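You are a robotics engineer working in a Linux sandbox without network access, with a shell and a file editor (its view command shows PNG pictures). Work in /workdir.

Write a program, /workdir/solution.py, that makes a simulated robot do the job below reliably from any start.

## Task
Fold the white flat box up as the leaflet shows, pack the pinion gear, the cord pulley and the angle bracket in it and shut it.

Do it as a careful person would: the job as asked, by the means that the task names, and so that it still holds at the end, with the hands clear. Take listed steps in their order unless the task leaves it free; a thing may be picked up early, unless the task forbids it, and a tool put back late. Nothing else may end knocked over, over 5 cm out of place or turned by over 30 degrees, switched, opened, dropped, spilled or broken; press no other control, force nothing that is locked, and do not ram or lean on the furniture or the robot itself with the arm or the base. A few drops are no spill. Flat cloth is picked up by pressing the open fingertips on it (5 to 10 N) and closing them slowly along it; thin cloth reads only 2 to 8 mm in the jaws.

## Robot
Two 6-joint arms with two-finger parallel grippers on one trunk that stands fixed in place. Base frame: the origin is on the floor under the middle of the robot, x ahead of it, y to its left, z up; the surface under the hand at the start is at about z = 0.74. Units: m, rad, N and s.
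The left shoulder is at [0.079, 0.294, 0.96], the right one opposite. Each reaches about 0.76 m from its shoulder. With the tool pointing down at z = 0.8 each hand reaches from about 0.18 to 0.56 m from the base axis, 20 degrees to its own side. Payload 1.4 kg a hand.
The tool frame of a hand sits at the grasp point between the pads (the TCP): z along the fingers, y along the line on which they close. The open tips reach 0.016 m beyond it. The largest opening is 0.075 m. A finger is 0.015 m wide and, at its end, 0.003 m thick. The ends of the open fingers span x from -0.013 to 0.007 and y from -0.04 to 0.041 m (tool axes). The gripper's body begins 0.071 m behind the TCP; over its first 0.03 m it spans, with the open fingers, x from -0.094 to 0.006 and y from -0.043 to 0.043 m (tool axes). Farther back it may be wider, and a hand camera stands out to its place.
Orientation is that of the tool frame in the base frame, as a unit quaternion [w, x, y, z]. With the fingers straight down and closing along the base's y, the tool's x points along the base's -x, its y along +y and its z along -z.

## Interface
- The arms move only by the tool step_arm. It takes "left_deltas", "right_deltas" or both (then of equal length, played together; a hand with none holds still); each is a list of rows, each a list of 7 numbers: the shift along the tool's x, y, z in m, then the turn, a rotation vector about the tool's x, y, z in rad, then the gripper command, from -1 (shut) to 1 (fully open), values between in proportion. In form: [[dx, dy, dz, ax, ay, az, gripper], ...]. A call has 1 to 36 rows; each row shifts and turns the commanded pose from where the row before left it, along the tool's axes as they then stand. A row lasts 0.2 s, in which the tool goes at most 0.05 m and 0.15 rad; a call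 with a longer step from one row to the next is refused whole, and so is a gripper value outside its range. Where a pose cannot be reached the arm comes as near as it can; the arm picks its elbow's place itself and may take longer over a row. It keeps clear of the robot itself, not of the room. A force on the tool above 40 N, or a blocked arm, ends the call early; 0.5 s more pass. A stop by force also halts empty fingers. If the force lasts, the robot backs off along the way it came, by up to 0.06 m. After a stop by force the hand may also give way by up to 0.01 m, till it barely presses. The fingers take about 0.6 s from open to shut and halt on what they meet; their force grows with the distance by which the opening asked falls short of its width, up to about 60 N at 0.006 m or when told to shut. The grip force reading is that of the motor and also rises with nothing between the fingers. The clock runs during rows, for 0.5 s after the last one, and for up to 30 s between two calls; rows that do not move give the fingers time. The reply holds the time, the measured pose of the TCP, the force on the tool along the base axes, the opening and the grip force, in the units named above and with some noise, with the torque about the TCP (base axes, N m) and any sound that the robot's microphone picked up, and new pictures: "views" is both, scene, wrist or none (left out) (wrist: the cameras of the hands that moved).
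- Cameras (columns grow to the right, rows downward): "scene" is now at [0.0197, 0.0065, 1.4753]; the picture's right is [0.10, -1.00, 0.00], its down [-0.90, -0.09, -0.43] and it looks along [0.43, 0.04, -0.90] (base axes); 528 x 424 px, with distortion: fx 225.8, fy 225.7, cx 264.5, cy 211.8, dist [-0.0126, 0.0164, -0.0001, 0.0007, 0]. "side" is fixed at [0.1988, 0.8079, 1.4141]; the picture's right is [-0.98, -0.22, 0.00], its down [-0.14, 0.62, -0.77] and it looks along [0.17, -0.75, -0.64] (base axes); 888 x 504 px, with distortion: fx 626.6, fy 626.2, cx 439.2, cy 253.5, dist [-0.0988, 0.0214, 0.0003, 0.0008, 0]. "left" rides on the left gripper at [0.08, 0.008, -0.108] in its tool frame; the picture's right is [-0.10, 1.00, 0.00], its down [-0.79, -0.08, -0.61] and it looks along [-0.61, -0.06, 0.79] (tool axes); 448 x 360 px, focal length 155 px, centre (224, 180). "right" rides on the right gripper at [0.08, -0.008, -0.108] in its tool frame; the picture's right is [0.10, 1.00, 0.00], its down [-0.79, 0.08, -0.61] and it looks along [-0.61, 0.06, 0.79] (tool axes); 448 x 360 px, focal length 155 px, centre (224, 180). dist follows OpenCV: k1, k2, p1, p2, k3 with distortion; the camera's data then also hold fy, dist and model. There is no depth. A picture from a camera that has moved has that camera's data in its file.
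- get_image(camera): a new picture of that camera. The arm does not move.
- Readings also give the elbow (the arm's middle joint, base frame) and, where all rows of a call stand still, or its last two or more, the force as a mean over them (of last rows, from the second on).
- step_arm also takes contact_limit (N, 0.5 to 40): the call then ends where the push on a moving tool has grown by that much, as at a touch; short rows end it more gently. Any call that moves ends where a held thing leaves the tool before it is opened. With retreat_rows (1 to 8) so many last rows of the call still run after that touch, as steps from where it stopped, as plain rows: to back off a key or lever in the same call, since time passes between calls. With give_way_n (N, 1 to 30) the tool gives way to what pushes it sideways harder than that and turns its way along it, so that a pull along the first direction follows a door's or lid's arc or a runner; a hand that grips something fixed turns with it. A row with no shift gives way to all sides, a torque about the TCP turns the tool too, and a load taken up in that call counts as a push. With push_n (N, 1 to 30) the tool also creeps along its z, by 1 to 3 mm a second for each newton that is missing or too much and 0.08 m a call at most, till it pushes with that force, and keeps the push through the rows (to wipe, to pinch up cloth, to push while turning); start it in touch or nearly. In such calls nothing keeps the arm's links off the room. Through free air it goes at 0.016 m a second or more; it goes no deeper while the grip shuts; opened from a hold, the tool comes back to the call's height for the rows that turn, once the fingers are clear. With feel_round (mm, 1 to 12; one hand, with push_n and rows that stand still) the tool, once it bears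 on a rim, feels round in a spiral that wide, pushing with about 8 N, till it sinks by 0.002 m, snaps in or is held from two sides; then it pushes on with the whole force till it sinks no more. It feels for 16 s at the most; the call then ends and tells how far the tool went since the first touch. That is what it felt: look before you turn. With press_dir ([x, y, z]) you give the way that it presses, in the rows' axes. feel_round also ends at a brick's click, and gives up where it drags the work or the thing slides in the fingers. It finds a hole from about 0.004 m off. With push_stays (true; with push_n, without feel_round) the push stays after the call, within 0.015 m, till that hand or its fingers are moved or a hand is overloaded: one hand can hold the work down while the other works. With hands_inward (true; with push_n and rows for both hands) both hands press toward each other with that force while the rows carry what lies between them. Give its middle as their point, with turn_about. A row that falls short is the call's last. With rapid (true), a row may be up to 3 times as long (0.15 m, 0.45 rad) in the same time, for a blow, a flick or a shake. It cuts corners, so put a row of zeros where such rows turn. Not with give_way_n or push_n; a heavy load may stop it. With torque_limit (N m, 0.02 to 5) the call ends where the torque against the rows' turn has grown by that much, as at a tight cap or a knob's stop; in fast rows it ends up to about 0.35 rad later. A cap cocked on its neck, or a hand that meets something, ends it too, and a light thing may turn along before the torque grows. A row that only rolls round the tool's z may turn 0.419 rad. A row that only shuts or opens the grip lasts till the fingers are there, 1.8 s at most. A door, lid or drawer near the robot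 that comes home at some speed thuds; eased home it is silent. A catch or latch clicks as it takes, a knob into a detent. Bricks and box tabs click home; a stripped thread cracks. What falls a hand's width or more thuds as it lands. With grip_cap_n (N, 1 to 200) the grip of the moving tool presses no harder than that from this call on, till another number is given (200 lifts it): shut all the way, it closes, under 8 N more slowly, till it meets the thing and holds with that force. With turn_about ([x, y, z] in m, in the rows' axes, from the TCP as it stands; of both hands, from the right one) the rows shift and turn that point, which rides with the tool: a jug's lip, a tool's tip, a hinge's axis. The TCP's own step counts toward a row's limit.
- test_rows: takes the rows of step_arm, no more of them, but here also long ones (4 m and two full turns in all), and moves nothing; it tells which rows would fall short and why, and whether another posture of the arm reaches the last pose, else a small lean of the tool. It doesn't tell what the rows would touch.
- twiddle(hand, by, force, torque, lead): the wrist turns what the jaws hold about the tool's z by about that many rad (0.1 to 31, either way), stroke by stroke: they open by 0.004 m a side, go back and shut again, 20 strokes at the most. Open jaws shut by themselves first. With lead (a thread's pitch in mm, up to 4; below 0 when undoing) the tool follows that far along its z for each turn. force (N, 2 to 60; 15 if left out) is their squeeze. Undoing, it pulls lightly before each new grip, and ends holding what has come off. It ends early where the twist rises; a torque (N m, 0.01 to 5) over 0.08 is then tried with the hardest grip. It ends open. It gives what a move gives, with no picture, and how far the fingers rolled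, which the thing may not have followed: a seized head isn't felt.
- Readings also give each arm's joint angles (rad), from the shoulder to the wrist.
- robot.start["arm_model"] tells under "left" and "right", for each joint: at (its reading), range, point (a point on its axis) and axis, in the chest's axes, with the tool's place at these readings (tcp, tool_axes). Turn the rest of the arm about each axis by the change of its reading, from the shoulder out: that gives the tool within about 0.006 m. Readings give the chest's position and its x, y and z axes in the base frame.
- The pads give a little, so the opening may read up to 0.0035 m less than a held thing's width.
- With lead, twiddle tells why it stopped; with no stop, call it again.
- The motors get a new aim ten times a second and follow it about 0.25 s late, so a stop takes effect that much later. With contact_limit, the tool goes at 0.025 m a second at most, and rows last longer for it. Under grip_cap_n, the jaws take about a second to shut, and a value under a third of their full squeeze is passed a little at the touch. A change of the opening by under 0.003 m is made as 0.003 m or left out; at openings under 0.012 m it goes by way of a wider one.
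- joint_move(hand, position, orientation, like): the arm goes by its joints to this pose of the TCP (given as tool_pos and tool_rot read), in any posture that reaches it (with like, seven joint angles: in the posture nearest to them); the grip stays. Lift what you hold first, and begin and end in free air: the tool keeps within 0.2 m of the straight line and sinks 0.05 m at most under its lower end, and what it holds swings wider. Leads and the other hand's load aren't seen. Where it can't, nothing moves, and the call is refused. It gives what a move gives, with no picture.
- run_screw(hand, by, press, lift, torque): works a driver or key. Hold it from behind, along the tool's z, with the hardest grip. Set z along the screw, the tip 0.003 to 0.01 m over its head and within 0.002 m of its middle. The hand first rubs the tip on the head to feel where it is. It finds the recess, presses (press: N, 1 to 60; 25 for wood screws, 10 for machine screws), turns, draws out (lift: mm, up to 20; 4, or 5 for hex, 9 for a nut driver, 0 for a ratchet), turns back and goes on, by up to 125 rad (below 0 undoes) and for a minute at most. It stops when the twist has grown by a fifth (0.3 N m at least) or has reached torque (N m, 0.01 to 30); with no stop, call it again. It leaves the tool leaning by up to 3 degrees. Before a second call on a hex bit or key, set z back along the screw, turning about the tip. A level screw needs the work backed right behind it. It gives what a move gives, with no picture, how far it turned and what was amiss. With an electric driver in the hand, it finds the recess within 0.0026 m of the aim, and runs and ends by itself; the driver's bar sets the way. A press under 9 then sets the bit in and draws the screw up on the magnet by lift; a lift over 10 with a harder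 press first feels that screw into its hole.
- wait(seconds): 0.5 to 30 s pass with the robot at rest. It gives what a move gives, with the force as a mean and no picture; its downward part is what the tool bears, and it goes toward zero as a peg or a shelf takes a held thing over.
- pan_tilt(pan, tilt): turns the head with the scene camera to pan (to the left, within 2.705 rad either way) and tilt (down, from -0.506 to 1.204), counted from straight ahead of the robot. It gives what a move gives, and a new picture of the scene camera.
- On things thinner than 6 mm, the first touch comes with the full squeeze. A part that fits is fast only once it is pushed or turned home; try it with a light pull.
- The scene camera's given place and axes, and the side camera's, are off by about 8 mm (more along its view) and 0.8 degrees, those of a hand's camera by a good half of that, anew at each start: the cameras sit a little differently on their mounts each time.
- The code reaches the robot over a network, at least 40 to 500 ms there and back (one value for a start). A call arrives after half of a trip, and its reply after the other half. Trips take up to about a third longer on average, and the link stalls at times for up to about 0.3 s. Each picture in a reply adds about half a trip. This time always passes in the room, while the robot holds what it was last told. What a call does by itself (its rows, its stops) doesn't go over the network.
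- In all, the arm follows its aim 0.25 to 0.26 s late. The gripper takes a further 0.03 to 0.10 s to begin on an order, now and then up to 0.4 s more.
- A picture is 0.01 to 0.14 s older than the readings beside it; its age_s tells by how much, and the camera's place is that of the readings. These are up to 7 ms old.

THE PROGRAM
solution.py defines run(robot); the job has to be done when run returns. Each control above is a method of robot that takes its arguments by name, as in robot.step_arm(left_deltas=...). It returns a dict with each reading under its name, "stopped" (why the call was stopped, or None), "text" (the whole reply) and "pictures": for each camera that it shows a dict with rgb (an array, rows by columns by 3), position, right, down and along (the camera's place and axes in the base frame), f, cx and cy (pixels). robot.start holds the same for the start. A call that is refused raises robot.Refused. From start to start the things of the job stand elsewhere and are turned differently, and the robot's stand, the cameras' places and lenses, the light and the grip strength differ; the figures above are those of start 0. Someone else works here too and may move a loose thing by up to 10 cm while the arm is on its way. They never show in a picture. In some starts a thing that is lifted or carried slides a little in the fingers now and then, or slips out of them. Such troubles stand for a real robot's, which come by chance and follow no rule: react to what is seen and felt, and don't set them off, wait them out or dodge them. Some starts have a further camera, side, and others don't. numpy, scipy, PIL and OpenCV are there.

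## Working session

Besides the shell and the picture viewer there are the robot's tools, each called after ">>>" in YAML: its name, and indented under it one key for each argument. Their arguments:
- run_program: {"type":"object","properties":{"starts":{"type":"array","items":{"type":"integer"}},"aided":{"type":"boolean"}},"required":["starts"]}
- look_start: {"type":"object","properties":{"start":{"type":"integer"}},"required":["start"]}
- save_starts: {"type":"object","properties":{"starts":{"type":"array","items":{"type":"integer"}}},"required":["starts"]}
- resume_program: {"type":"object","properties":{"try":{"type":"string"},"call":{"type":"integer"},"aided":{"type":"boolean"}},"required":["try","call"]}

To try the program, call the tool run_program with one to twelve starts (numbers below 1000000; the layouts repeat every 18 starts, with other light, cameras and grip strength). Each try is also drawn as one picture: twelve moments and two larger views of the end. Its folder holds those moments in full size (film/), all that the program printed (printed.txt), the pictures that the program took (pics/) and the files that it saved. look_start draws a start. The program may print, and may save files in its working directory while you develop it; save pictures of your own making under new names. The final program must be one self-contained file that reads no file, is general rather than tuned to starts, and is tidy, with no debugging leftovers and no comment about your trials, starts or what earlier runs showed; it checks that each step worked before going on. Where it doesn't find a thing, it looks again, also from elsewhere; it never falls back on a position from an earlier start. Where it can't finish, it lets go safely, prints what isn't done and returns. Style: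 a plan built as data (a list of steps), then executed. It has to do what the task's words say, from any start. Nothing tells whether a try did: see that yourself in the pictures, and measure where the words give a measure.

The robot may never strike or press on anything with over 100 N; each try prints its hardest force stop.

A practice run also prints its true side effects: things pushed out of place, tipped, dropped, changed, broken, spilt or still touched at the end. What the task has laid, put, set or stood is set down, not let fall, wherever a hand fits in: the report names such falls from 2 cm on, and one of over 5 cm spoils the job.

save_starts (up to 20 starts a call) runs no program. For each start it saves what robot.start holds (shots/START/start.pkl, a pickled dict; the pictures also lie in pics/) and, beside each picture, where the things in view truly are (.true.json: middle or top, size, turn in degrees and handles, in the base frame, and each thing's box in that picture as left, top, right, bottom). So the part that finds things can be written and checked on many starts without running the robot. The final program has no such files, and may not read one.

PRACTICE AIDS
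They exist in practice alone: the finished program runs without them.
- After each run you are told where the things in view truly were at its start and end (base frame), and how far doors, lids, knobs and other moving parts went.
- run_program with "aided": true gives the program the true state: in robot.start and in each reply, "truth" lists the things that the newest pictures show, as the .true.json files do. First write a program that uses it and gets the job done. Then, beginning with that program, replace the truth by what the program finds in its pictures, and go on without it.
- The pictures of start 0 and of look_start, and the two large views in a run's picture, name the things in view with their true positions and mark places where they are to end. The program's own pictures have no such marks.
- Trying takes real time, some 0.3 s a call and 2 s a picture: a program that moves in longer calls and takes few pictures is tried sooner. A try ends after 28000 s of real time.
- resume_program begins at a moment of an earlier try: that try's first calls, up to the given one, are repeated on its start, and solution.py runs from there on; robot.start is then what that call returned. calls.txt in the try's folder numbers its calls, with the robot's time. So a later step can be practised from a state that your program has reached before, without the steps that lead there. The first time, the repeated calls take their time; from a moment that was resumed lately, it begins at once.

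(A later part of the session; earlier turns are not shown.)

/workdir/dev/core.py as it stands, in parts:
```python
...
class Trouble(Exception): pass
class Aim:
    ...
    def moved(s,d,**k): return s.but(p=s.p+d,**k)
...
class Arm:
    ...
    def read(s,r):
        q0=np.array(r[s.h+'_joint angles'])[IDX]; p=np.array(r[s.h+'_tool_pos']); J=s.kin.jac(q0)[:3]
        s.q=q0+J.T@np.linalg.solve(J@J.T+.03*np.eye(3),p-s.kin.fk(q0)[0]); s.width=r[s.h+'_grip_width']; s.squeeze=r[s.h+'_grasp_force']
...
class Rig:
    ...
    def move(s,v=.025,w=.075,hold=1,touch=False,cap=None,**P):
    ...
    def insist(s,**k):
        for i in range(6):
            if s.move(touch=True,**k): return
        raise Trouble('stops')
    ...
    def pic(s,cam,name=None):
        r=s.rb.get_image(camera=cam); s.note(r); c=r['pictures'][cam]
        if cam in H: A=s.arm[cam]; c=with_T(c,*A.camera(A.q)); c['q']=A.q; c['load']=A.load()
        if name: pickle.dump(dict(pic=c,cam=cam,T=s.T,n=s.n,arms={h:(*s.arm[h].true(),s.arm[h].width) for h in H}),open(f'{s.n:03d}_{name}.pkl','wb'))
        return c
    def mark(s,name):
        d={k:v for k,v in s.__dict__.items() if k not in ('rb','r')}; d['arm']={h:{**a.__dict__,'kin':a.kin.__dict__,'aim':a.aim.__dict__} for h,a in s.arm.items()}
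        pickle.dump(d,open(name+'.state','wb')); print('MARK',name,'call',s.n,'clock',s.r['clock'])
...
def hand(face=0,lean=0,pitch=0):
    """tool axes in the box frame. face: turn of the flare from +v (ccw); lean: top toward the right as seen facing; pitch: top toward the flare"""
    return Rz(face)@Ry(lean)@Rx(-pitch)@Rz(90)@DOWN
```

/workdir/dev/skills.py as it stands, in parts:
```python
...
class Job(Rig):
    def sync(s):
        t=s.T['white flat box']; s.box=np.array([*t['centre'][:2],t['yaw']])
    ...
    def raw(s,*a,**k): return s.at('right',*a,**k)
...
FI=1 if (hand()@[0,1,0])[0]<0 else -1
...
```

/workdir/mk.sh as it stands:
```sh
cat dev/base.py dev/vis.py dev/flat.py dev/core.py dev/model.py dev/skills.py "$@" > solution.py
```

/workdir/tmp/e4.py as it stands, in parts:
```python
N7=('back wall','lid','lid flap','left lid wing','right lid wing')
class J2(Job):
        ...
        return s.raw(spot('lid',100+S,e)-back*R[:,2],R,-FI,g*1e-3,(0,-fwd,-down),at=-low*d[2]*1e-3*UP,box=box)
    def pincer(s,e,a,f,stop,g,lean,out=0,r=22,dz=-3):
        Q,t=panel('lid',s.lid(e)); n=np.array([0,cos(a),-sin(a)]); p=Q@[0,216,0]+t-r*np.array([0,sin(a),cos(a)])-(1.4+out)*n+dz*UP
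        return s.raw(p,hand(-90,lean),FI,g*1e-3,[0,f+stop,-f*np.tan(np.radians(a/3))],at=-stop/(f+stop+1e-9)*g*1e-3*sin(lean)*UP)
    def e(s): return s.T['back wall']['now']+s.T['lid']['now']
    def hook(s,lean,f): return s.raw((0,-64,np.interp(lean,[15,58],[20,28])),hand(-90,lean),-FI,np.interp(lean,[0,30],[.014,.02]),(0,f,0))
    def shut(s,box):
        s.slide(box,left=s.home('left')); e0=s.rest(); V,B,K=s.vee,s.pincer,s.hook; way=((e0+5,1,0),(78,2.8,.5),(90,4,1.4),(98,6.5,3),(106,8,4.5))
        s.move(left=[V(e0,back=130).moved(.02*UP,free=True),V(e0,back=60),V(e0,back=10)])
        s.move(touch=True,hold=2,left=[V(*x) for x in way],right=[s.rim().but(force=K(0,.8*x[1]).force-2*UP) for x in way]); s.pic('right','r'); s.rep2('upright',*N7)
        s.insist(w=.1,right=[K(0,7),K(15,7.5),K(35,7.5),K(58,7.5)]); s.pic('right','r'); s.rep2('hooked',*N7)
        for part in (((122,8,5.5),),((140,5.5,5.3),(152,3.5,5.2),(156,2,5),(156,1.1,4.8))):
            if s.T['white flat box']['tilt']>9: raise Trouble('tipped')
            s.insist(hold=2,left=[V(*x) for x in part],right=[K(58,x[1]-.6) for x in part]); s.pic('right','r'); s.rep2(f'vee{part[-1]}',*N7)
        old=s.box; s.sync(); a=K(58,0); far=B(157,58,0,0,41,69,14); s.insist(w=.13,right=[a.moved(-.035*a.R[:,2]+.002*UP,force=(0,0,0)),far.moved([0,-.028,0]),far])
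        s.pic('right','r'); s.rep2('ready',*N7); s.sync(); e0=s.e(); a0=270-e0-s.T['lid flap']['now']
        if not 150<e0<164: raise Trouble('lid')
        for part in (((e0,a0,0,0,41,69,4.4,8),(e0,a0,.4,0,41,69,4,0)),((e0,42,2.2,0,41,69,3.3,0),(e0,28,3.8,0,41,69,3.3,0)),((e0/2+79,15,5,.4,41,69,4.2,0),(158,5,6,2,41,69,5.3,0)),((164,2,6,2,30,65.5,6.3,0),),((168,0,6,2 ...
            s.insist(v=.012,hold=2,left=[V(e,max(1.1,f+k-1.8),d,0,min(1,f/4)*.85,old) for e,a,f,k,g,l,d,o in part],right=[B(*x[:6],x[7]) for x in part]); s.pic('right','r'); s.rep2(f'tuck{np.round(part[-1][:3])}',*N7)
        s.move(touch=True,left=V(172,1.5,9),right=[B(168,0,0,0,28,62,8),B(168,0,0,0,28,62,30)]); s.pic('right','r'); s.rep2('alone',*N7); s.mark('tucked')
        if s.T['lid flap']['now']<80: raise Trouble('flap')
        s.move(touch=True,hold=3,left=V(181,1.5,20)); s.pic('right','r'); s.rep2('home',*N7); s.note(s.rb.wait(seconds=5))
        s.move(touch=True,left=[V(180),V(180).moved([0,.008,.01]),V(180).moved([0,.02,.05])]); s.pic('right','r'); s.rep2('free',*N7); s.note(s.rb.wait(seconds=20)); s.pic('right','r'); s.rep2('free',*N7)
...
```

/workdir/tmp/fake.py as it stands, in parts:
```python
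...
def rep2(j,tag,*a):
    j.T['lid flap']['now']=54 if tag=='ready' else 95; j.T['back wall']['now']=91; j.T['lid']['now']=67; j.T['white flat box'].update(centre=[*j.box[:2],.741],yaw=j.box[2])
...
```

View /workdir/tmp/a.png

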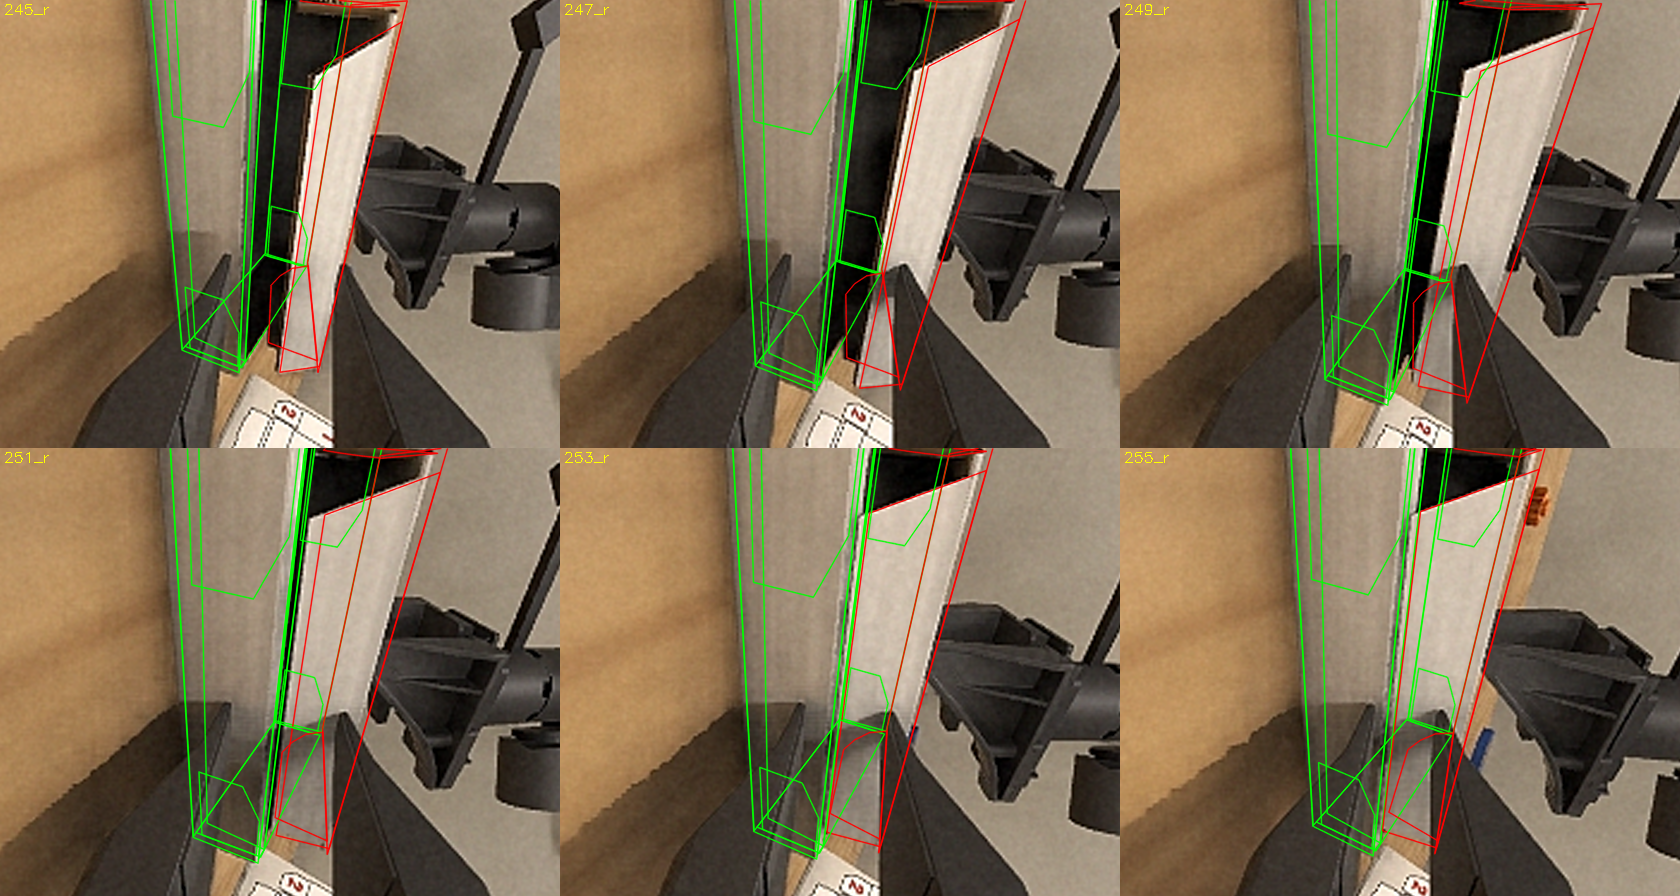

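```bash
cd /workdir; python3 - <<'E'
s=open('tmp/e4.py').read()
a=s.index("    def pincer"); b=s.index("    def e(s)")
s=s[:a]+'''    def horn(s,v,z,f=0,down=0,lean=14): return s.raw((0,v,z),hand(-90,lean),grip=.006,force=(0,f,-down),off=TIP+[0,FI*.0055,0])
'''+s[b:]
s=s.replace("s.vee,s.pincer,s.hook","s.vee,s.horn,s.hook").replace("[30,48]","[30,55]").replace("(156,2,5),(156,1.1,4.8)","(157,1.8,4.5),(157,1,4.3)").replace("(152,3.5,5.2)","(152,3.5,4.9)")
a=s.index("        old=s.box; s.sync()"); b=s.index("        if s.T['lid flap']['now']<80")
s=s[:a]+'''        old=s.box; s.sync(); a=K(58,0); s.insist(w=.13,right=[a.moved(-.035*a.R[:,2]+.002*UP,force=(0,0,0)),B(-95,56),B(-80,56)])
        s.pic('right','r'); s.rep2('ready',*N7); s.sync()
        if not 150<s.e()<164: raise Trouble('lid')
        for part in (((159,1.2,4.4,-72,56,.3,0),(159,1.8,4.6,-66,51,2,.3),(159,2.8,4.8,-59,47,3.5,.3)),((160,4.3,5.5,-49,44.5,5.3,0),),((164,4.3,9,-51,43.5,5.3,0),),((167,4.5,13,-52,43,5.3,0),),((168,5,18,-52,43,5,0),)):
            s.insist(v=.012,hold=2,left=[V(e,fw,d,0,.6*min(1,f/4),old) for e,fw,d,v,z,f,dn in part],right=[B(*x[3:]) for x in part]); s.pic('right','r'); s.rep2(f'tuck{part[-1]}',*N7)
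            if s.e()>167: break
        s.move(touch=True,left=V(171,1.5,9),right=[B(-60,46),B(-85,56)]); s.pic('right','r'); s.rep2('alone',*N7); s.mark('tucked')
'''+s[b:]
open('tmp/e4.py','w').write(s)
E
sh mk.sh tmp/e4.py; python3 tmp/fake.py 5 2>&1 | tail -7
```

```text
tight at call 247 hands/platform/table/commanded/leaflet [ 60. 108.  51.  29. 193.] insist 236
tight at call 249 hands/platform/table/commanded/leaflet [ 61. 105.  53.  32. 195.] insist 236
tight at call 251 hands/platform/table/commanded/leaflet [ 61. 102.  53.  32. 196.] insist 236
tight at call 253 hands/platform/table/commanded/leaflet [ 61.  97.  54.  33. 196.] insist 236
fake ok 41 s
```

>>> resume_program:
  try: "052_start5"
  call: 232
  aided: true

```text
start 5: the program ran to its end; ended at 590 s after 35 calls; force stops 0; side effects: none; picture: runs/060_start5/film.png
truly, at the start (base frame, m): white flat box middle [0.326, -0.022, 0.741], turned -68.0 degrees; pinion gear middle [0.318, 0.199, 0.751], turned 121.0 degrees; white flat box inside top [0.327, -0.022, 0.743], turned -68.0 degrees; cord pulley middle [0.202, -0.224, 0.75], turned 76.0 degrees; angle bracket middle [0.3, -0.235, 0.751], turned 76.0 degrees; white flat box left side middle [0.286, 0.075, 0.741], turned to 0.0 degrees (shut 90.0, open 0.0); white flat box left back ear middle [0.361, 0.105, 0.741], turned to 0.0 degrees (shut 90.0, open 0.0); white flat box right front ear middle [0.289, -0.15, 0.741], turned to 0.0 degrees (shut 90.0, open 0.0); white flat box back wall middle [0.401, 0.008, 0.741], turned to -0.0 degrees (shut 90.0, open 0.0); white flat box left front ear middle [0.21, 0.044, 0.741], turned to 0.0 degrees (shut 90.0, open 0.0); white flat box left lid wing middle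 [0.438, 0.126, 0.741], turned to 0.0 degrees (shut 90.0, open 0.0); white flat box right side middle [0.365, -0.12, 0.741], turned to 0.0 degrees (shut 90.0, open 0.0); white flat box lid middle [0.472, 0.037, 0.741], turned to -0.0 degrees (shut 90.0, open 0.0); white flat box front wall middle [0.25, -0.053, 0.741], turned to -0.0 degrees (shut 90.0, open 0.0); white flat box wall top middle [0.23, -0.061, 0.741], turned to -0.0 degrees (shut 90.0, open 0.0); white flat box right back ear middle [0.44, -0.089, 0.741], turned to 0.0 degrees (shut 90.0, open 0.0)
truly, at the end (base frame, m): white flat box middle [0.375, -0.032, 0.741], turned -1.0 degrees; pinion gear middle [0.332, 0.37, 0.751], turned 121.0 degrees; white flat box inside top [0.375, -0.03, 0.743], turned -1.0 degrees; cord pulley middle [0.202, -0.224, 0.75], turned 76.0 degrees; angle bracket middle [0.3, -0.235, 0.751], turned 76.0 degrees; white flat box wall top middle [0.374, -0.091, 0.779], turned to 86.0 degrees (shut 90.0, open 0.0); white flat box front wall middle [0.374, -0.095, 0.76], turned to 89.2 degrees (shut 90.0, open 0.0); white flat box inner wall middle [0.374, -0.088, 0.761], turned to 92.9 degrees (shut 90.0, open 0.0); white flat box lid flap middle [0.374, -0.083, 0.762], turned to 83.8 degrees (shut 90.0, open 0.0); white flat box left side middle [0.289, -0.03, 0.76], turned to 90.5 degrees (shut 90.0, open 0.0); white flat box left lid wing middle [0.294, -0.025, 0.764], turned to 91.3 degrees (shut 90.0, open 0.0); white flat box lid middle [0.376, -0.024, 0.777], turned to 95.2 degrees (shut 90.0, open 0.0); white flat box left back ear middle [0.311, 0.029, 0.76], turned to 89.2 degrees (shut 90.0, open 0.0); white flat box back wall middle [0.377, 0.032, 0.76], turned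 to 86.1 degrees (shut 90.0, open 0.0); white flat box right lid wing middle [0.457, -0.028, 0.764], turned to 92.4 degrees (shut 90.0, open 0.0); white flat box right side middle [0.462, -0.034, 0.76], turned to 90.1 degrees (shut 90.0, open 0.0)
truly, parts that move: white flat box left side turns from 90 (shut) to 0 (open) degrees: 0 at the start, 0 to 90.5 on the way, 90.5 at the end; white flat box left back ear turns from 90 (shut) to 0 (open) degrees: 0 at the start, 0 to 97.8 on the way, 89.2 at the end; white flat box right front ear turns from 90 (shut) to 0 (open) degrees: 0 at the start, 0 to 0 on the way, 0 at the end; white flat box back wall turns from 90 (shut) to 0 (open) degrees: -0 at the start, -0 to 91 on the way, 86.1 at the end; white flat box left front ear turns from 90 (shut) to 0 (open) degrees: 0 at the start, 0 to 90 on the way, 90 at the end; white flat box left lid wing turns from 90 (shut) to 0 (open) degrees: 0 at the start, 0 to 91.3 on the way, 91.3 at the end; white flat box right side turns from 90 (shut) to 0 (open) degrees: 0 at the start, 0 to 90.2 on the way, 90.1 at the end; white flat box lid turns from 90 (shut) to 0 (open) degrees: -0 at the start, -0 to 95.2 on the way, 95.2 at the end
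   rest 43 3.0 0.8 True
237 upright l[ 1 58 63] F[ 0 -9 -4] w43.2 g1 r[  1 -54  19] F[ 0  6 -1] w8.6 g54 bw=91 l=18 lf=54? llw=91 rlw=92 box[377 -20 742] -1 t0
239 hooked l[ 0 54 62] F[ 0 -7 -4] w43.2 g1 r[  3 -63  28] F[0 5 2] w19.1 g2 bw=91 l=18 lf=54? llw=91 rlw=92 box[377 -23 741] -1 t0
241 vee(122, 8, 5.5) l[-1 47 56] F[-1 -5 -5] w43.2 g1 r[  3 -62  28] F[0 5 2] w19.1 g1 bw=91 l=40 lf=54 llw=91 rlw=92 box[377 -23 741] -1 t0
243 vee(157, 1, 4.3) l[-1 21 52] F[-1 -2 -5] w61.2 g1 r[  0 -67  24] F[ 0  1 -1] w18.7 g0 bw=91 l=69 lf=55 llw=91 rlw=92 box[377 -26 741] -1 t0
245 ready l[-4 23 52] F[-1 -2 -4] w61.2 g0 r[  0 -81  55] F[ 0  0 -1] w7.6 g0 bw=91 l=69 lf=55 llw=91 rlw=92 box[377 -26 741] -1 t0
247 tuck(159, 2.8, 4.8, -59, 47, 3.5, 0.3) l[-4 20 52] F[ 0 -4 -4] w60.8 g0 r[  0 -59  44] F[ 0  4 -1] w7.2 g0 bw=91 l=70 lf=91 llw=91 rlw=92 box[377 -28 741] -1 t0
249 tuck(160, 4.3, 5.5, -49, 44.5, 5.3, 0) l[-4 20 52] F[-1 -5 -6] w60.8 g0 r[  0 -49  43] F[ 0  5 -1] w7.2 g0 bw=90 l=70 lf=112 llw=91 rlw=92 box[378 -28 741] -1 t0
251 tuck(164, 4.3, 9, -51, 43.5, 5.3, 0) l[-3 20 52] F[ -1  -6 -11] w60.8 g0 r[  1 -49  43] F[0 5 0] w6.8 g0 bw=90 l=70 lf=112 llw=91 rlw=92 box[378 -28 741] -1 t0
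253 tuck(167, 4.5, 13, -52, 43, 5.3, 0) l[-3 20 52] F[ -1  -7 -16] w61.2 g0 r[  1 -49  43] F[0 5 0] w6.8 g0 bw=91 l=71 lf=111 llw=91 rlw=92 box[378 -28 741] -1 t0
255 tuck(168, 5, 18, -52, 43, 5, 0) l[-4 19 50] F[ -1  -7 -21] w61.2 g1 r[  1 -49  42] F[0 5 0] w6.5 g0 bw=90 l=73 lf=111 llw=91 rlw=92 box[378 -28 741] -1 t0
257 alone l[-4 18 34] F[-1 -1 -7] w61.2 g0 r[  3 -85  57] F[-1  0  1] w7.6 g0 bw=90 l=94 lf=87 llw=91 rlw=92 box[376 -29 741] -1 t0
MARK tucked call 257 clock 546.1
259 home l[-5 15 35] F[ -1  -2 -22] w58.3 g1 r[  3 -85  57] F[-1  0  1] w7.6 g0 bw=91 l=93 lf=88 llw=91 rlw=92 box[376 -29 741] -1 t0
262 free l[ 0 28 87] F[0 1 3] w58.3 g0 r[  2 -85  57] F[-1  0  1] w7.6 g0 bw=86 l=95 lf=84 llw=91 rlw=92 box[375 -32 741] -1 t0
264 free l[ 0 28 87] F[0 1 3] w58.3 g0 r[  2 -85  57] F[-1  0  1] w7.6 g0 bw=86 l=95 lf=84 llw=91 rlw=92 box[375 -32 741] -1 t0
267 end bw=86 l=95 lf=84 llw=91 rlw=92 box[375 -32 741] -1 t0
```

```bash
cd /workdir; cp tmp/e4.py tmp/e4_ok.py; python3 dev/ov.py 060 r 3 560 .13 245 257
```

```text
(no output)
```

View /workdir/runs/060_start5/film.png

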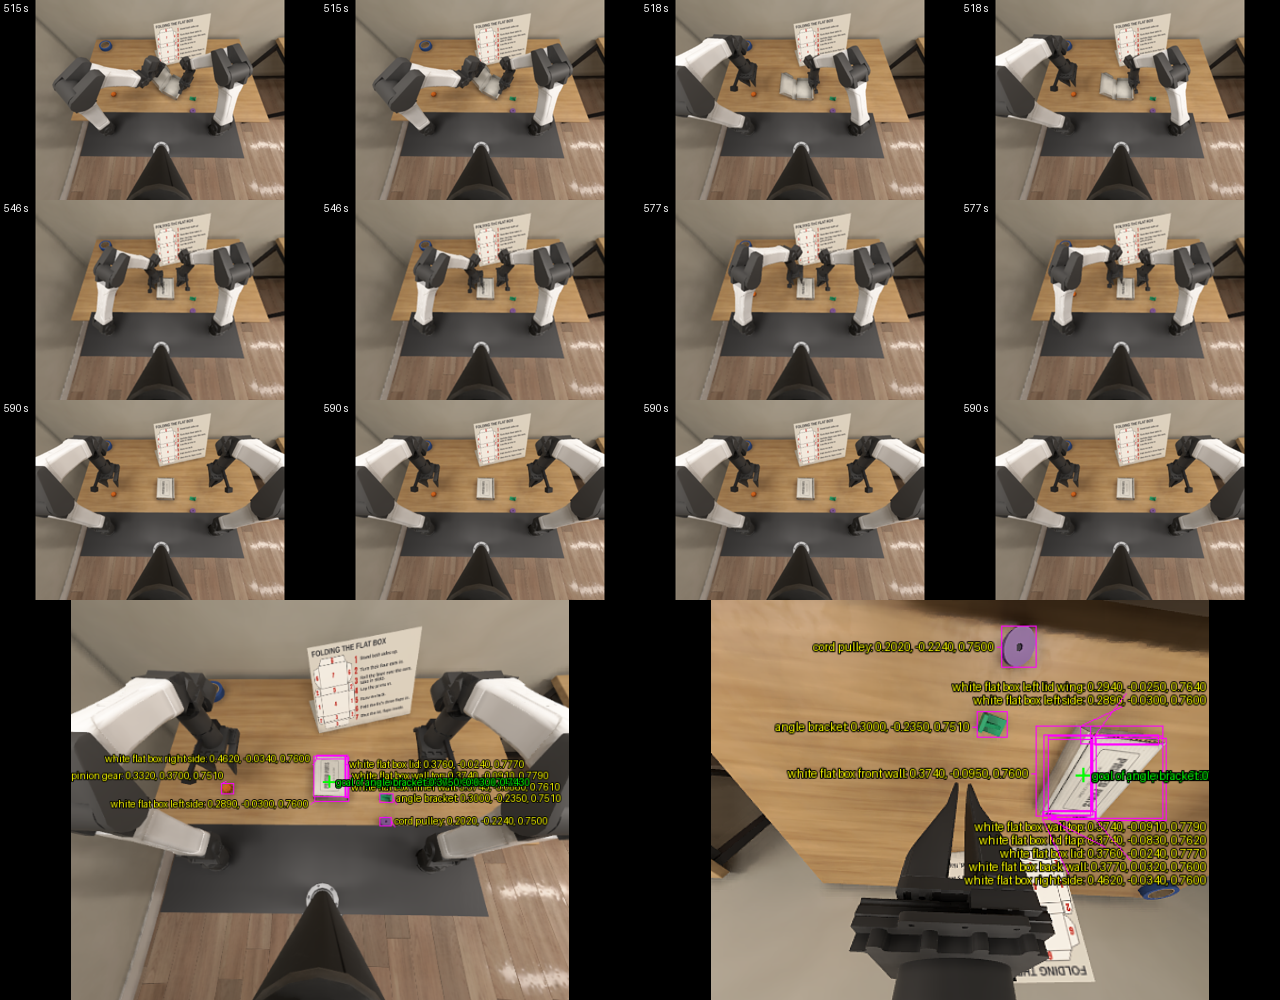

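View /workdir/tmp/a.png

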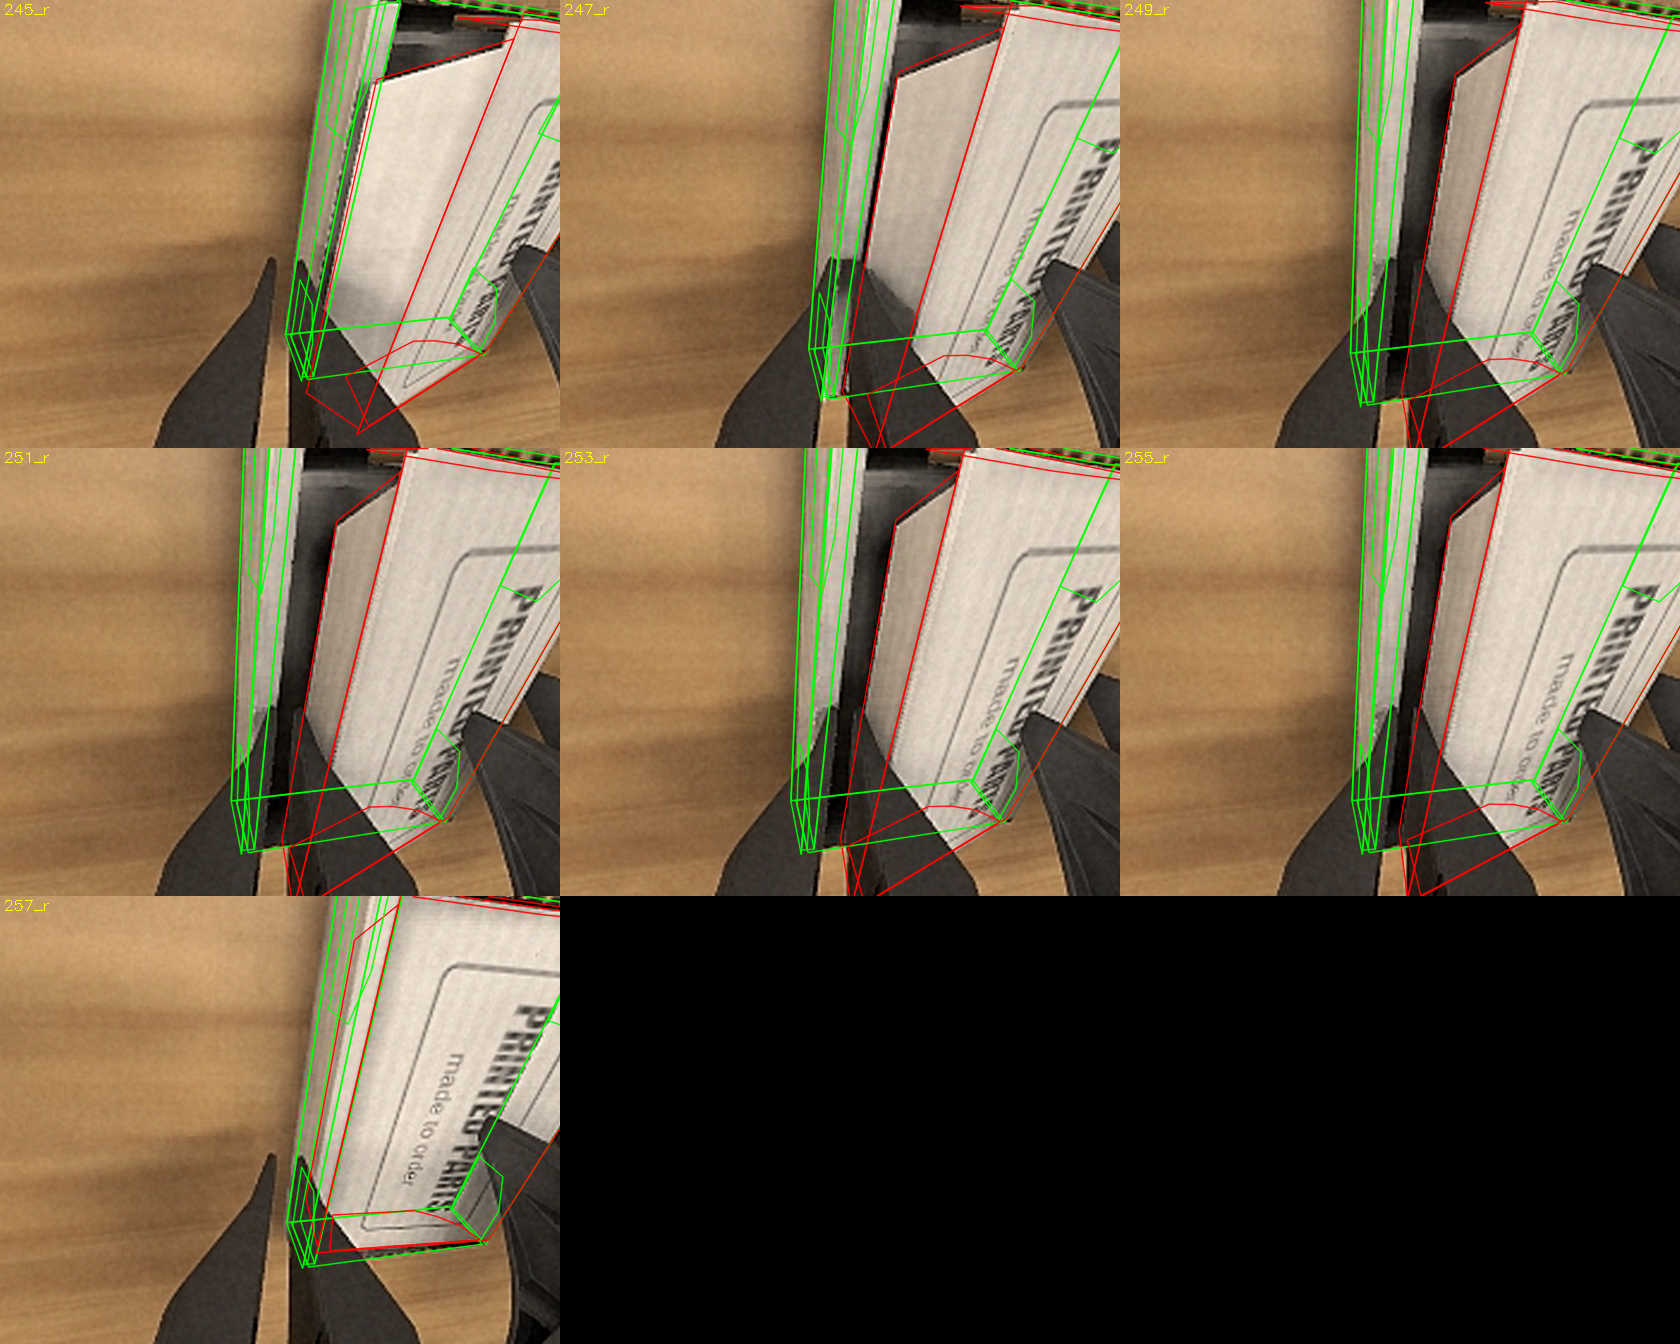

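```bash
cd /workdir; for r in 033 035 036 038 039; do echo == $r; cut -c1-200 runs/${r}_start5/printed.txt | grep -v '^  File\|^    ' | tail -22; done
```

```text
== 033
116 A75 k0.86 l[ -2 -78   3] F[  0  -1 -23] w0.0 g42 r[ -43 -103   33] F[ 0  5 -1] w12.2 g2 fw=-0 wt=78 iw=11 box[370 -14 742] -2 t0
118 A102 k0.73 l[ -2 -78   3] F[  0  -1 -23] w0.0 g42 r[-44 -92  33] F[ 0  6 -4] w12.2 g1 fw=-0 wt=96 iw=10 box[370 -14 742] -2 t0
120 pinched l[ -2 -77   3] F[  0   0 -24] w0.0 g41 r[ -46 -109   21] F[ 0  1 -2] w2.2 g54 fw=-0 wt=63 iw=3 box[370 -14 742] -2 t0
   dz -2.8
to 52
124 lifted l[-12  35   3] F[  1   0 -21] w0.0 g41 r[-48 -80  48] F[0 4 6] w2.2 g54 fw=42 wt=67 iw=2 box[370 -14 741] -2 t0
126 rest l[-12  34   3] F[  1   0 -21] w0.0 g41 r[-47 -97  79] F[0 0 2] w28.1 g0 fw=19 wt=56 iw=1 box[370 -14 741] -2 t0
MARK raised call 126 clock 284.0
129 up l[-13  33   3] F[  1  -2 -18] w0.0 g41 r[ -5 -70  29] F[ 0 10 -3] w46.4 g17 fw=74 wt=51 iw=1 lfe=86 ls=81 box[370 -14 741] -2 t0
   !! 130 ['stopped in row 3 (right hand): the held thing left the tool; the commanded pose is now the measured one']
130 roll55 l[-15  32   5] F[0 0 0] w0.0 g41 r[ -5 -47  55] F[0 0 0] w36.4 g0 fw=47 wt=46 iw=-0 lfe=79 ls=81 box[371  14 742] -2 t0
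132 roll42 l[-14  34   2] F[  1  -1 -20] w0.0 g41 r[ -5 -33  32] F[ 0  0 -1] w33.5 g0 fw=43 wt=48 iw=-0 lfe=78 ls=81 box[371  14 741] -2 t0
134 roll33 l[-12  35   3] F[  1  -1 -21] w0.0 g41 r[ -9 -43  14] F[0 0 0] w33.5 g0 fw=43 wt=48 iw=-0 lfe=78 ls=81 box[371  14 741] -2 t0
136 roll25 l[-12  35   3] F[  1   0 -21] w0.0 g41 r[ -9 -46   9] F[ 0  0 -5] w27.7 g0 fw=28 wt=53 iw=-0 lfe=78 ls=81 box[371  14 741] -2 t0
138 roll20 l[-12  35   3] F[  1   0 -21] w0.0 g41 r[ -7 -48   9] F[  0   0 -10] w21.6 g4 fw=26 wt=62 iw=2 lfe=78 ls=81 box[371  14 741] -2 t0
140 pinch l[-12  35   3] F[  1   0 -21] w0.0 g41 r[ -7 -59  12] F[  0   0 -10] w15.8 g12 fw=30 wt=68 iw=2 lfe=78 ls=81 box[371  14 741] -2 t0
142 shut l[-12  35   3] F[  1   0 -21] w0.0 g41 r[ -7 -54  23] F[  1   0 -14] w6.8 g54 fw=53 wt=50 iw=-5 lfe=79 ls=80 box[371  14 741] -2 t0
144 down l[-12  35   3] F[  1   0 -21] w0.0 g41 r[ -7 -53  23] F[  1   0 -27] w6.8 g54 fw=52 wt=50 iw=-5 lfe=79 ls=80 box[371  14 741] -2 t0
MARK shut call 144 clock 302.7
146 free l[-12  35   3] F[  1   0 -21] w0.0 g41 r[ -4 -54  70] F[ 0 -1  2] w24.8 g0 fw=43 wt=44 iw=-1 lfe=78 ls=80 box[372  14 741] -2 t0
149 front left side=80? right side=79? box[371  20 742] -2 t0
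MARK front call 149 clock 312.3
== 035
129 up58 k1.00 l[-13  34   3] F[  1  -1 -19] w0.0 g41 r[ -5 -78  29] F[0 4 3] w64.4 g2 fw=62 wt=56 iw=1 lfe=83 ls=81 box[370 -14 742] -2 t1
131 up88 k0.92 l[-13  33   3] F[  1  -2 -18] w0.0 g41 r[ -6 -62  32] F[ 0  7 -1] w64.4 g2 fw=91 wt=52 iw=1 lfe=98 ls=81 box[370 -14 741] -2 t0
MARK up call 131 clock 290.8
133 roll(28, 50, 44, np.float64(5.6109225298874685), 0) l[-13  34   3] F[  1  -2 -18] w0.0 g41 r[ -5 -62  29] F[0 5 0] w43.9 g2 fw=92 wt=52 iw=1 lfe=99 ls=81 box[370 -14 741] -2 t0
135 roll(28, 35, 38, 6, -4) l[-13  34   3] F[  1  -2 -18] w0.0 g42 r[ -5 -61  29] F[ 0  7 -7] w38.5 g1 fw=92 wt=61 iw=4 lfe=103 ls=81 box[370 -14 741] -2 t0
137 roll(28, 20, 34, 4.5, -6.5) l[-13  34   3] F[  1  -2 -18] w0.0 g41 r[ -6 -61  32] F[  0   6 -13] w35.3 g0 fw=92 wt=64 iw=16 lfe=104 ls=82 box[370 -14 741] -2 t0
139 roll(28, 6, 32, 3, -7.5) l[-13  34   3] F[  1  -2 -18] w0.0 g41 r[ -6 -61  34] F[  0   4 -14] w32.8 g4 fw=92 wt=60 iw=36 lfe=103 ls=82 box[370 -14 741] -2 t0
141 roll(24, 0, 27.5, 1.5, -9) l[-13  34   3] F[  1  -2 -18] w0.0 g41 r[ -6 -61  34] F[  0   2 -16] w29.2 g10 fw=92 wt=55 iw=53 lfe=100 ls=83 box[370 -14 741] -2 t0
143 roll(19, 0, 21, 0, -10) l[-13  34   3] F[  1  -2 -18] w0.0 g42 r[ -5 -64  14] F[  0   0 -11] w21.2 g3 fw=90 wt=98 iw=56 lfe=91 ls=90 box[370 -14 741] -2 t0
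145 pinch l[-13  34   3] F[  1  -2 -18] w0.0 g41 r[ -5 -54  13] F[  0  -1 -10] w17.6 g31 fw=90 wt=85 iw=76 lfe=90 ls=89 box[370 -14 741] -2 t0
147 shut l[-13  34   3] F[  1  -2 -18] w0.0 g42 r[ -6 -58  13] F[  0   0 -11] w8.6 g38 fw=90 wt=70 iw=110 lfe=90 ls=89 box[370 -14 741] -2 t0
149 down l[-13  33   3] F[  1  -2 -18] w0.0 g42 r[ -6 -58  13] F[  0   0 -23] w8.6 g38 fw=90 wt=70 iw=110 lfe=90 ls=89 box[370 -14 741] -2 t0
MARK shut call 149 clock 305.8
151 free l[-13  34   3] F[  1  -2 -18] w0.0 g41 r[ -4 -57  71] F[0 0 1] w24.5 g0 fw=52 wt=56 iw=62 lfe=84 ls=87 box[371 -14 741] -2 t0
154 front left side=87? right side=86? box[369 -10 741] -2 t0
MARK front call 154 clock 315.4
== 036
129 up58 k1.00 l[-13  33   3] F[  1  -1 -18] w0.0 g41 r[ -6 -78  28] F[0 4 2] w64.4 g2 fw=63 wt=56 iw=1 lfe=83 ls=81 box[370 -14 742] -2 t0
131 up88 k0.93 l[-13  33   2] F[  1  -2 -18] w0.0 g42 r[ -7 -62  31] F[ 0  7 -2] w64.4 g2 fw=92 wt=52 iw=1 lfe=101 ls=81 box[370 -14 741] -2 t0
133 rolled l[-13  33   2] F[  1  -2 -18] w0.0 g41 r[ -4 -62  28] F[  0   0 -16] w23.8 g9 fw=90 wt=53 iw=78 lfe=94 ls=83 box[370 -14 741] -2 t0
134 more 13 l[-13  33   2] F[  1  -2 -18] w0.0 g42 r[ -4 -63  25] F[  0   0 -16] w21.2 g5 fw=90 wt=56 iw=86 lfe=93 ls=84 box[370 -14 741] -2 t0
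   !! 135 ['stopped in row 1 (right hand): the held thing left the tool; the commanded pose is now the measured one']
135 more 16 l[-15  29   9] F[  1  -3 -21] w0.0 g41 r[ -6 -53  18] F[ 0  0 -1] w20.9 g4 fw=88 wt=67 iw=88 lfe=89 ls=86 box[370 -13 742] -2 t0
MARK rolled call 135 clock 298.4
   !! 137 ['stopped in row 5 (right hand): the held thing left the tool; the commanded pose is now the measured one']
138 pry8 l[  8 105  97] F[ 0 -2 -7] w0.0 g41 r[ -4 -54  10] F[ 0  0 -1] w19.8 g2 fw=88 wt=77 iw=92 lfe=89 ls=88 box[371 -10 741] -2 t0
   !! 139 ['stopped in row 5 (right hand): the held thing left the tool; the commanded pose is now the measured one']
140 pry15 l[  7 105  97] F[ 0 -2 -7] w0.0 g42 r[ -2 -53  10] F[ 0  0 -1] w17.3 g5 fw=91 wt=70 iw=105 lfe=90 ls=88 box[373  -8 741] -2 t0
   !! 141 ['stopped in row 5 (right hand): the held thing left the tool; the commanded pose is now the measured one']
142 pry20 l[  7 105  97] F[ 0 -2 -7] w0.0 g41 r[ -2 -50  26] F[ 0  0 -1] w11.2 g35 fw=90 wt=70 iw=107 lfe=89 ls=88 box[373  -5 742] -2 t0
144 pry24 l[  7 105  97] F[ 0 -2 -7] w0.0 g41 r[  0 -52  38] F[ 0 -1 -8] w16.9 g14 fw=91 wt=75 iw=106 lfe=90 ls=88 box[373  -6 741] -2 t0
MARK pried call 144 clock 310.1
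   !! 145 ['heard: click, click']
146 free l[  7 105  97] F[ 0 -2 -7] w0.0 g41 r[ -3 -66  72] F[0 0 7] w27.0 g0 fw=89 wt=80 iw=98 lfe=89 ls=88 box[372  -8 742] -3 t0
149 front left side=88 right side=88? box[372  -8 742] -3 t0
MARK front call 149 clock 317.3
== 038
129 up58 k1.00 l[-13  33   3] F[  1  -1 -18] w0.0 g41 r[ -6 -78  28] F[0 4 3] w64.4 g3 fw=62 wt=56 iw=1 lfe=83 ls=81 box[370 -14 742] -2 t0
131 up85 k0.93 l[-13  33   2] F[  1  -2 -18] w0.0 g42 r[ -7 -64  31] F[ 0  6 -1] w64.4 g2 fw=89 wt=53 iw=1 lfe=95 ls=81 box[370 -14 741] -2 t0
132 narrow l[-13  33   3] F[  1  -2 -18] w0.0 g41 r[ -3 -62  29] F[0 4 1] w31.7 g1 fw=92 wt=52 iw=1 lfe=99 ls=81 box[370 -14 741] -2 t0
134 roll(28, 44, 28, 1.5, -8) l[-11  35   3] F[  0   0 -20] w0.0 g41 r[ -5 -66  24] F[ 0  2 -8] w28.8 g1 fw=86 wt=74 iw=5 lfe=96 ls=83 box[370 -14 741] -2 t0
136 roll(28, 31, 25.6, -1.5, -14) l[-11  35   3] F[  0   0 -20] w0.0 g41 r[ -6 -69  23] F[ -1   0 -16] w26.6 g3 fw=82 wt=96 iw=10 lfe=89 ls=90 box[370 -14 741] -2 t0
138 roll(28, 13, 21.4, 0, -14) l[-11  35   3] F[  0   0 -20] w0.0 g41 r[ -6 -66  31] F[ -1   2 -21] w21.2 g3 fw=83 wt=95 iw=14 lfe=89 ls=90 box[370 -14 741] -2 t0
140 roll(26, 0, 16, 1, -13) l[-11  35   3] F[  0   0 -20] w0.0 g41 r[ -6 -62  30] F[ -1   1 -18] w17.6 g10 fw=88 wt=98 iw=32 lfe=89 ls=90 box[370 -14 741] -2 t0
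142 roll(22, -5, 9, 0, -14) l[-11  35   3] F[  0   0 -20] w0.0 g41 r[ -6 -61  29] F[ -1   0 -18] w13.0 g36 fw=89 wt=98 iw=57 lfe=89 ls=90 box[370 -14 741] -2 t0
144 roll(20, -8, 6, 0, -18) l[-11  35   3] F[  0   0 -21] w0.0 g41 r[ -7 -59  29] F[ -1   0 -25] w13.3 g55 fw=89 wt=98 iw=57 lfe=89 ls=90 box[370 -14 741] -2 t0
MARK pinched call 144 clock 304.6
146 free l[-11  35   3] F[  0   0 -20] w0.0 g42 r[ -4 -62  79] F[0 0 2] w23.8 g0 fw=50 wt=57 iw=31 lfe=84 ls=87 box[371 -14 741] -2 t0
149 front left side=87? right side=86? box[368  -7 742] -2 t0
MARK front call 149 clock 313.6
== 039
129 up58 k1.00 l[-13  34   3] F[  1  -1 -19] w0.0 g41 r[ -5 -78  29] F[0 4 3] w64.4 g2 fw=62 wt=56 iw=1 lfe=83 ls=81 box[370 -14 742] -2 t1
131 up85 k0.92 l[-13  33   3] F[  1  -2 -18] w0.0 g41 r[ -6 -64  32] F[ 0  6 -1] w64.4 g2 fw=89 wt=53 iw=1 lfe=95 ls=81 box[370 -14 741] -2 t0
132 narrow l[-13  34   3] F[  1  -2 -18] w0.0 g41 r[ -4 -62  29] F[0 4 0] w37.4 g1 fw=92 wt=52 iw=1 lfe=99 ls=81 box[370 -14 741] -2 t0
134 roll(28, 38, 34, 1.5, -7) l[-12  34   3] F[  0   0 -20] w0.0 g42 r[ -5 -66  23] F[ 0  1 -7] w34.6 g1 fw=87 wt=76 iw=6 lfe=97 ls=84 box[370 -14 741] -2 t0
136 roll(28, 25, 31, -1.5, -12) l[-12  34   3] F[  0   1 -20] w0.0 g42 r[ -6 -69  22] F[ -1   0 -15] w32.0 g3 fw=82 wt=95 iw=12 lfe=89 ls=90 box[370 -14 741] -2 t0
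138 roll(26, 8, 29, -1, -11) l[-12  34   3] F[  0   0 -20] w0.0 g41 r[ -6 -69  29] F[ -1   0 -17] w28.8 g1 fw=83 wt=92 iw=22 lfe=89 ls=90 box[370 -14 741] -2 t0
140 roll(22, 0, 26, 0, -9) l[-12  34   3] F[  0   0 -20] w0.0 g42 r[ -6 -64  19] F[ 0  0 -9] w25.6 g2 fw=88 wt=98 iw=43 lfe=89 ls=90 box[370 -14 741] -2 t0
142 roll(20, 0, 17, 0, -6) l[-12  34   3] F[  0   0 -20] w0.0 g41 r[ -4 -64  18] F[ 0  0 -5] w18.7 g14 fw=88 wt=98 iw=58 lfe=89 ls=90 box[370 -14 741] -2 t0
144 roll(20, 0, 6, 0, -5) l[-12  34   3] F[  0   0 -20] w0.0 g42 r[ -4 -59  18] F[ 0 -1 -5] w15.8 g43 fw=90 wt=83 iw=78 lfe=90 ls=90 box[370 -14 741] -2 t0
MARK pinched call 144 clock 304.6
147 pry8 10.7 l[-10 123  52] F[0 1 2] w0.0 g41 r[ -5 -54  40] F[ -1   0 -13] w15.8 g36 fw=91 wt=76 iw=88 lfe=93 ls=89 box[372 -10 741] -1 t0
149 pry16 14.2 l[-10 123  52] F[0 1 2] w0.0 g41 r[ -5 -56  40] F[  0   1 -10] w15.1 g8 fw=91 wt=70 iw=107 lfe=90 ls=89 box[372  -9 741] -1 t0
151 pry24 18.2 l[-10 123  52] F[0 1 2] w0.0 g41 r[ -4 -55  31] F[ 0  2 -6] w19.1 g11 fw=91 wt=73 iw=107 lfe=90 ls=89 box[373  -6 741] -2 t0
MARK pried call 151 clock 312.8
153 free l[-10 123  52] F[0 1 2] w0.0 g41 r[ -5 -62  89] F[1 0 3] w27.0 g0 fw=89 wt=77 iw=102 lfe=90 ls=89 box[373  -8 741] -3 t0
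156 front left side=89? right side=88? box[373  -8 741] -3 t0
MARK front call 156 clock 320.6
```

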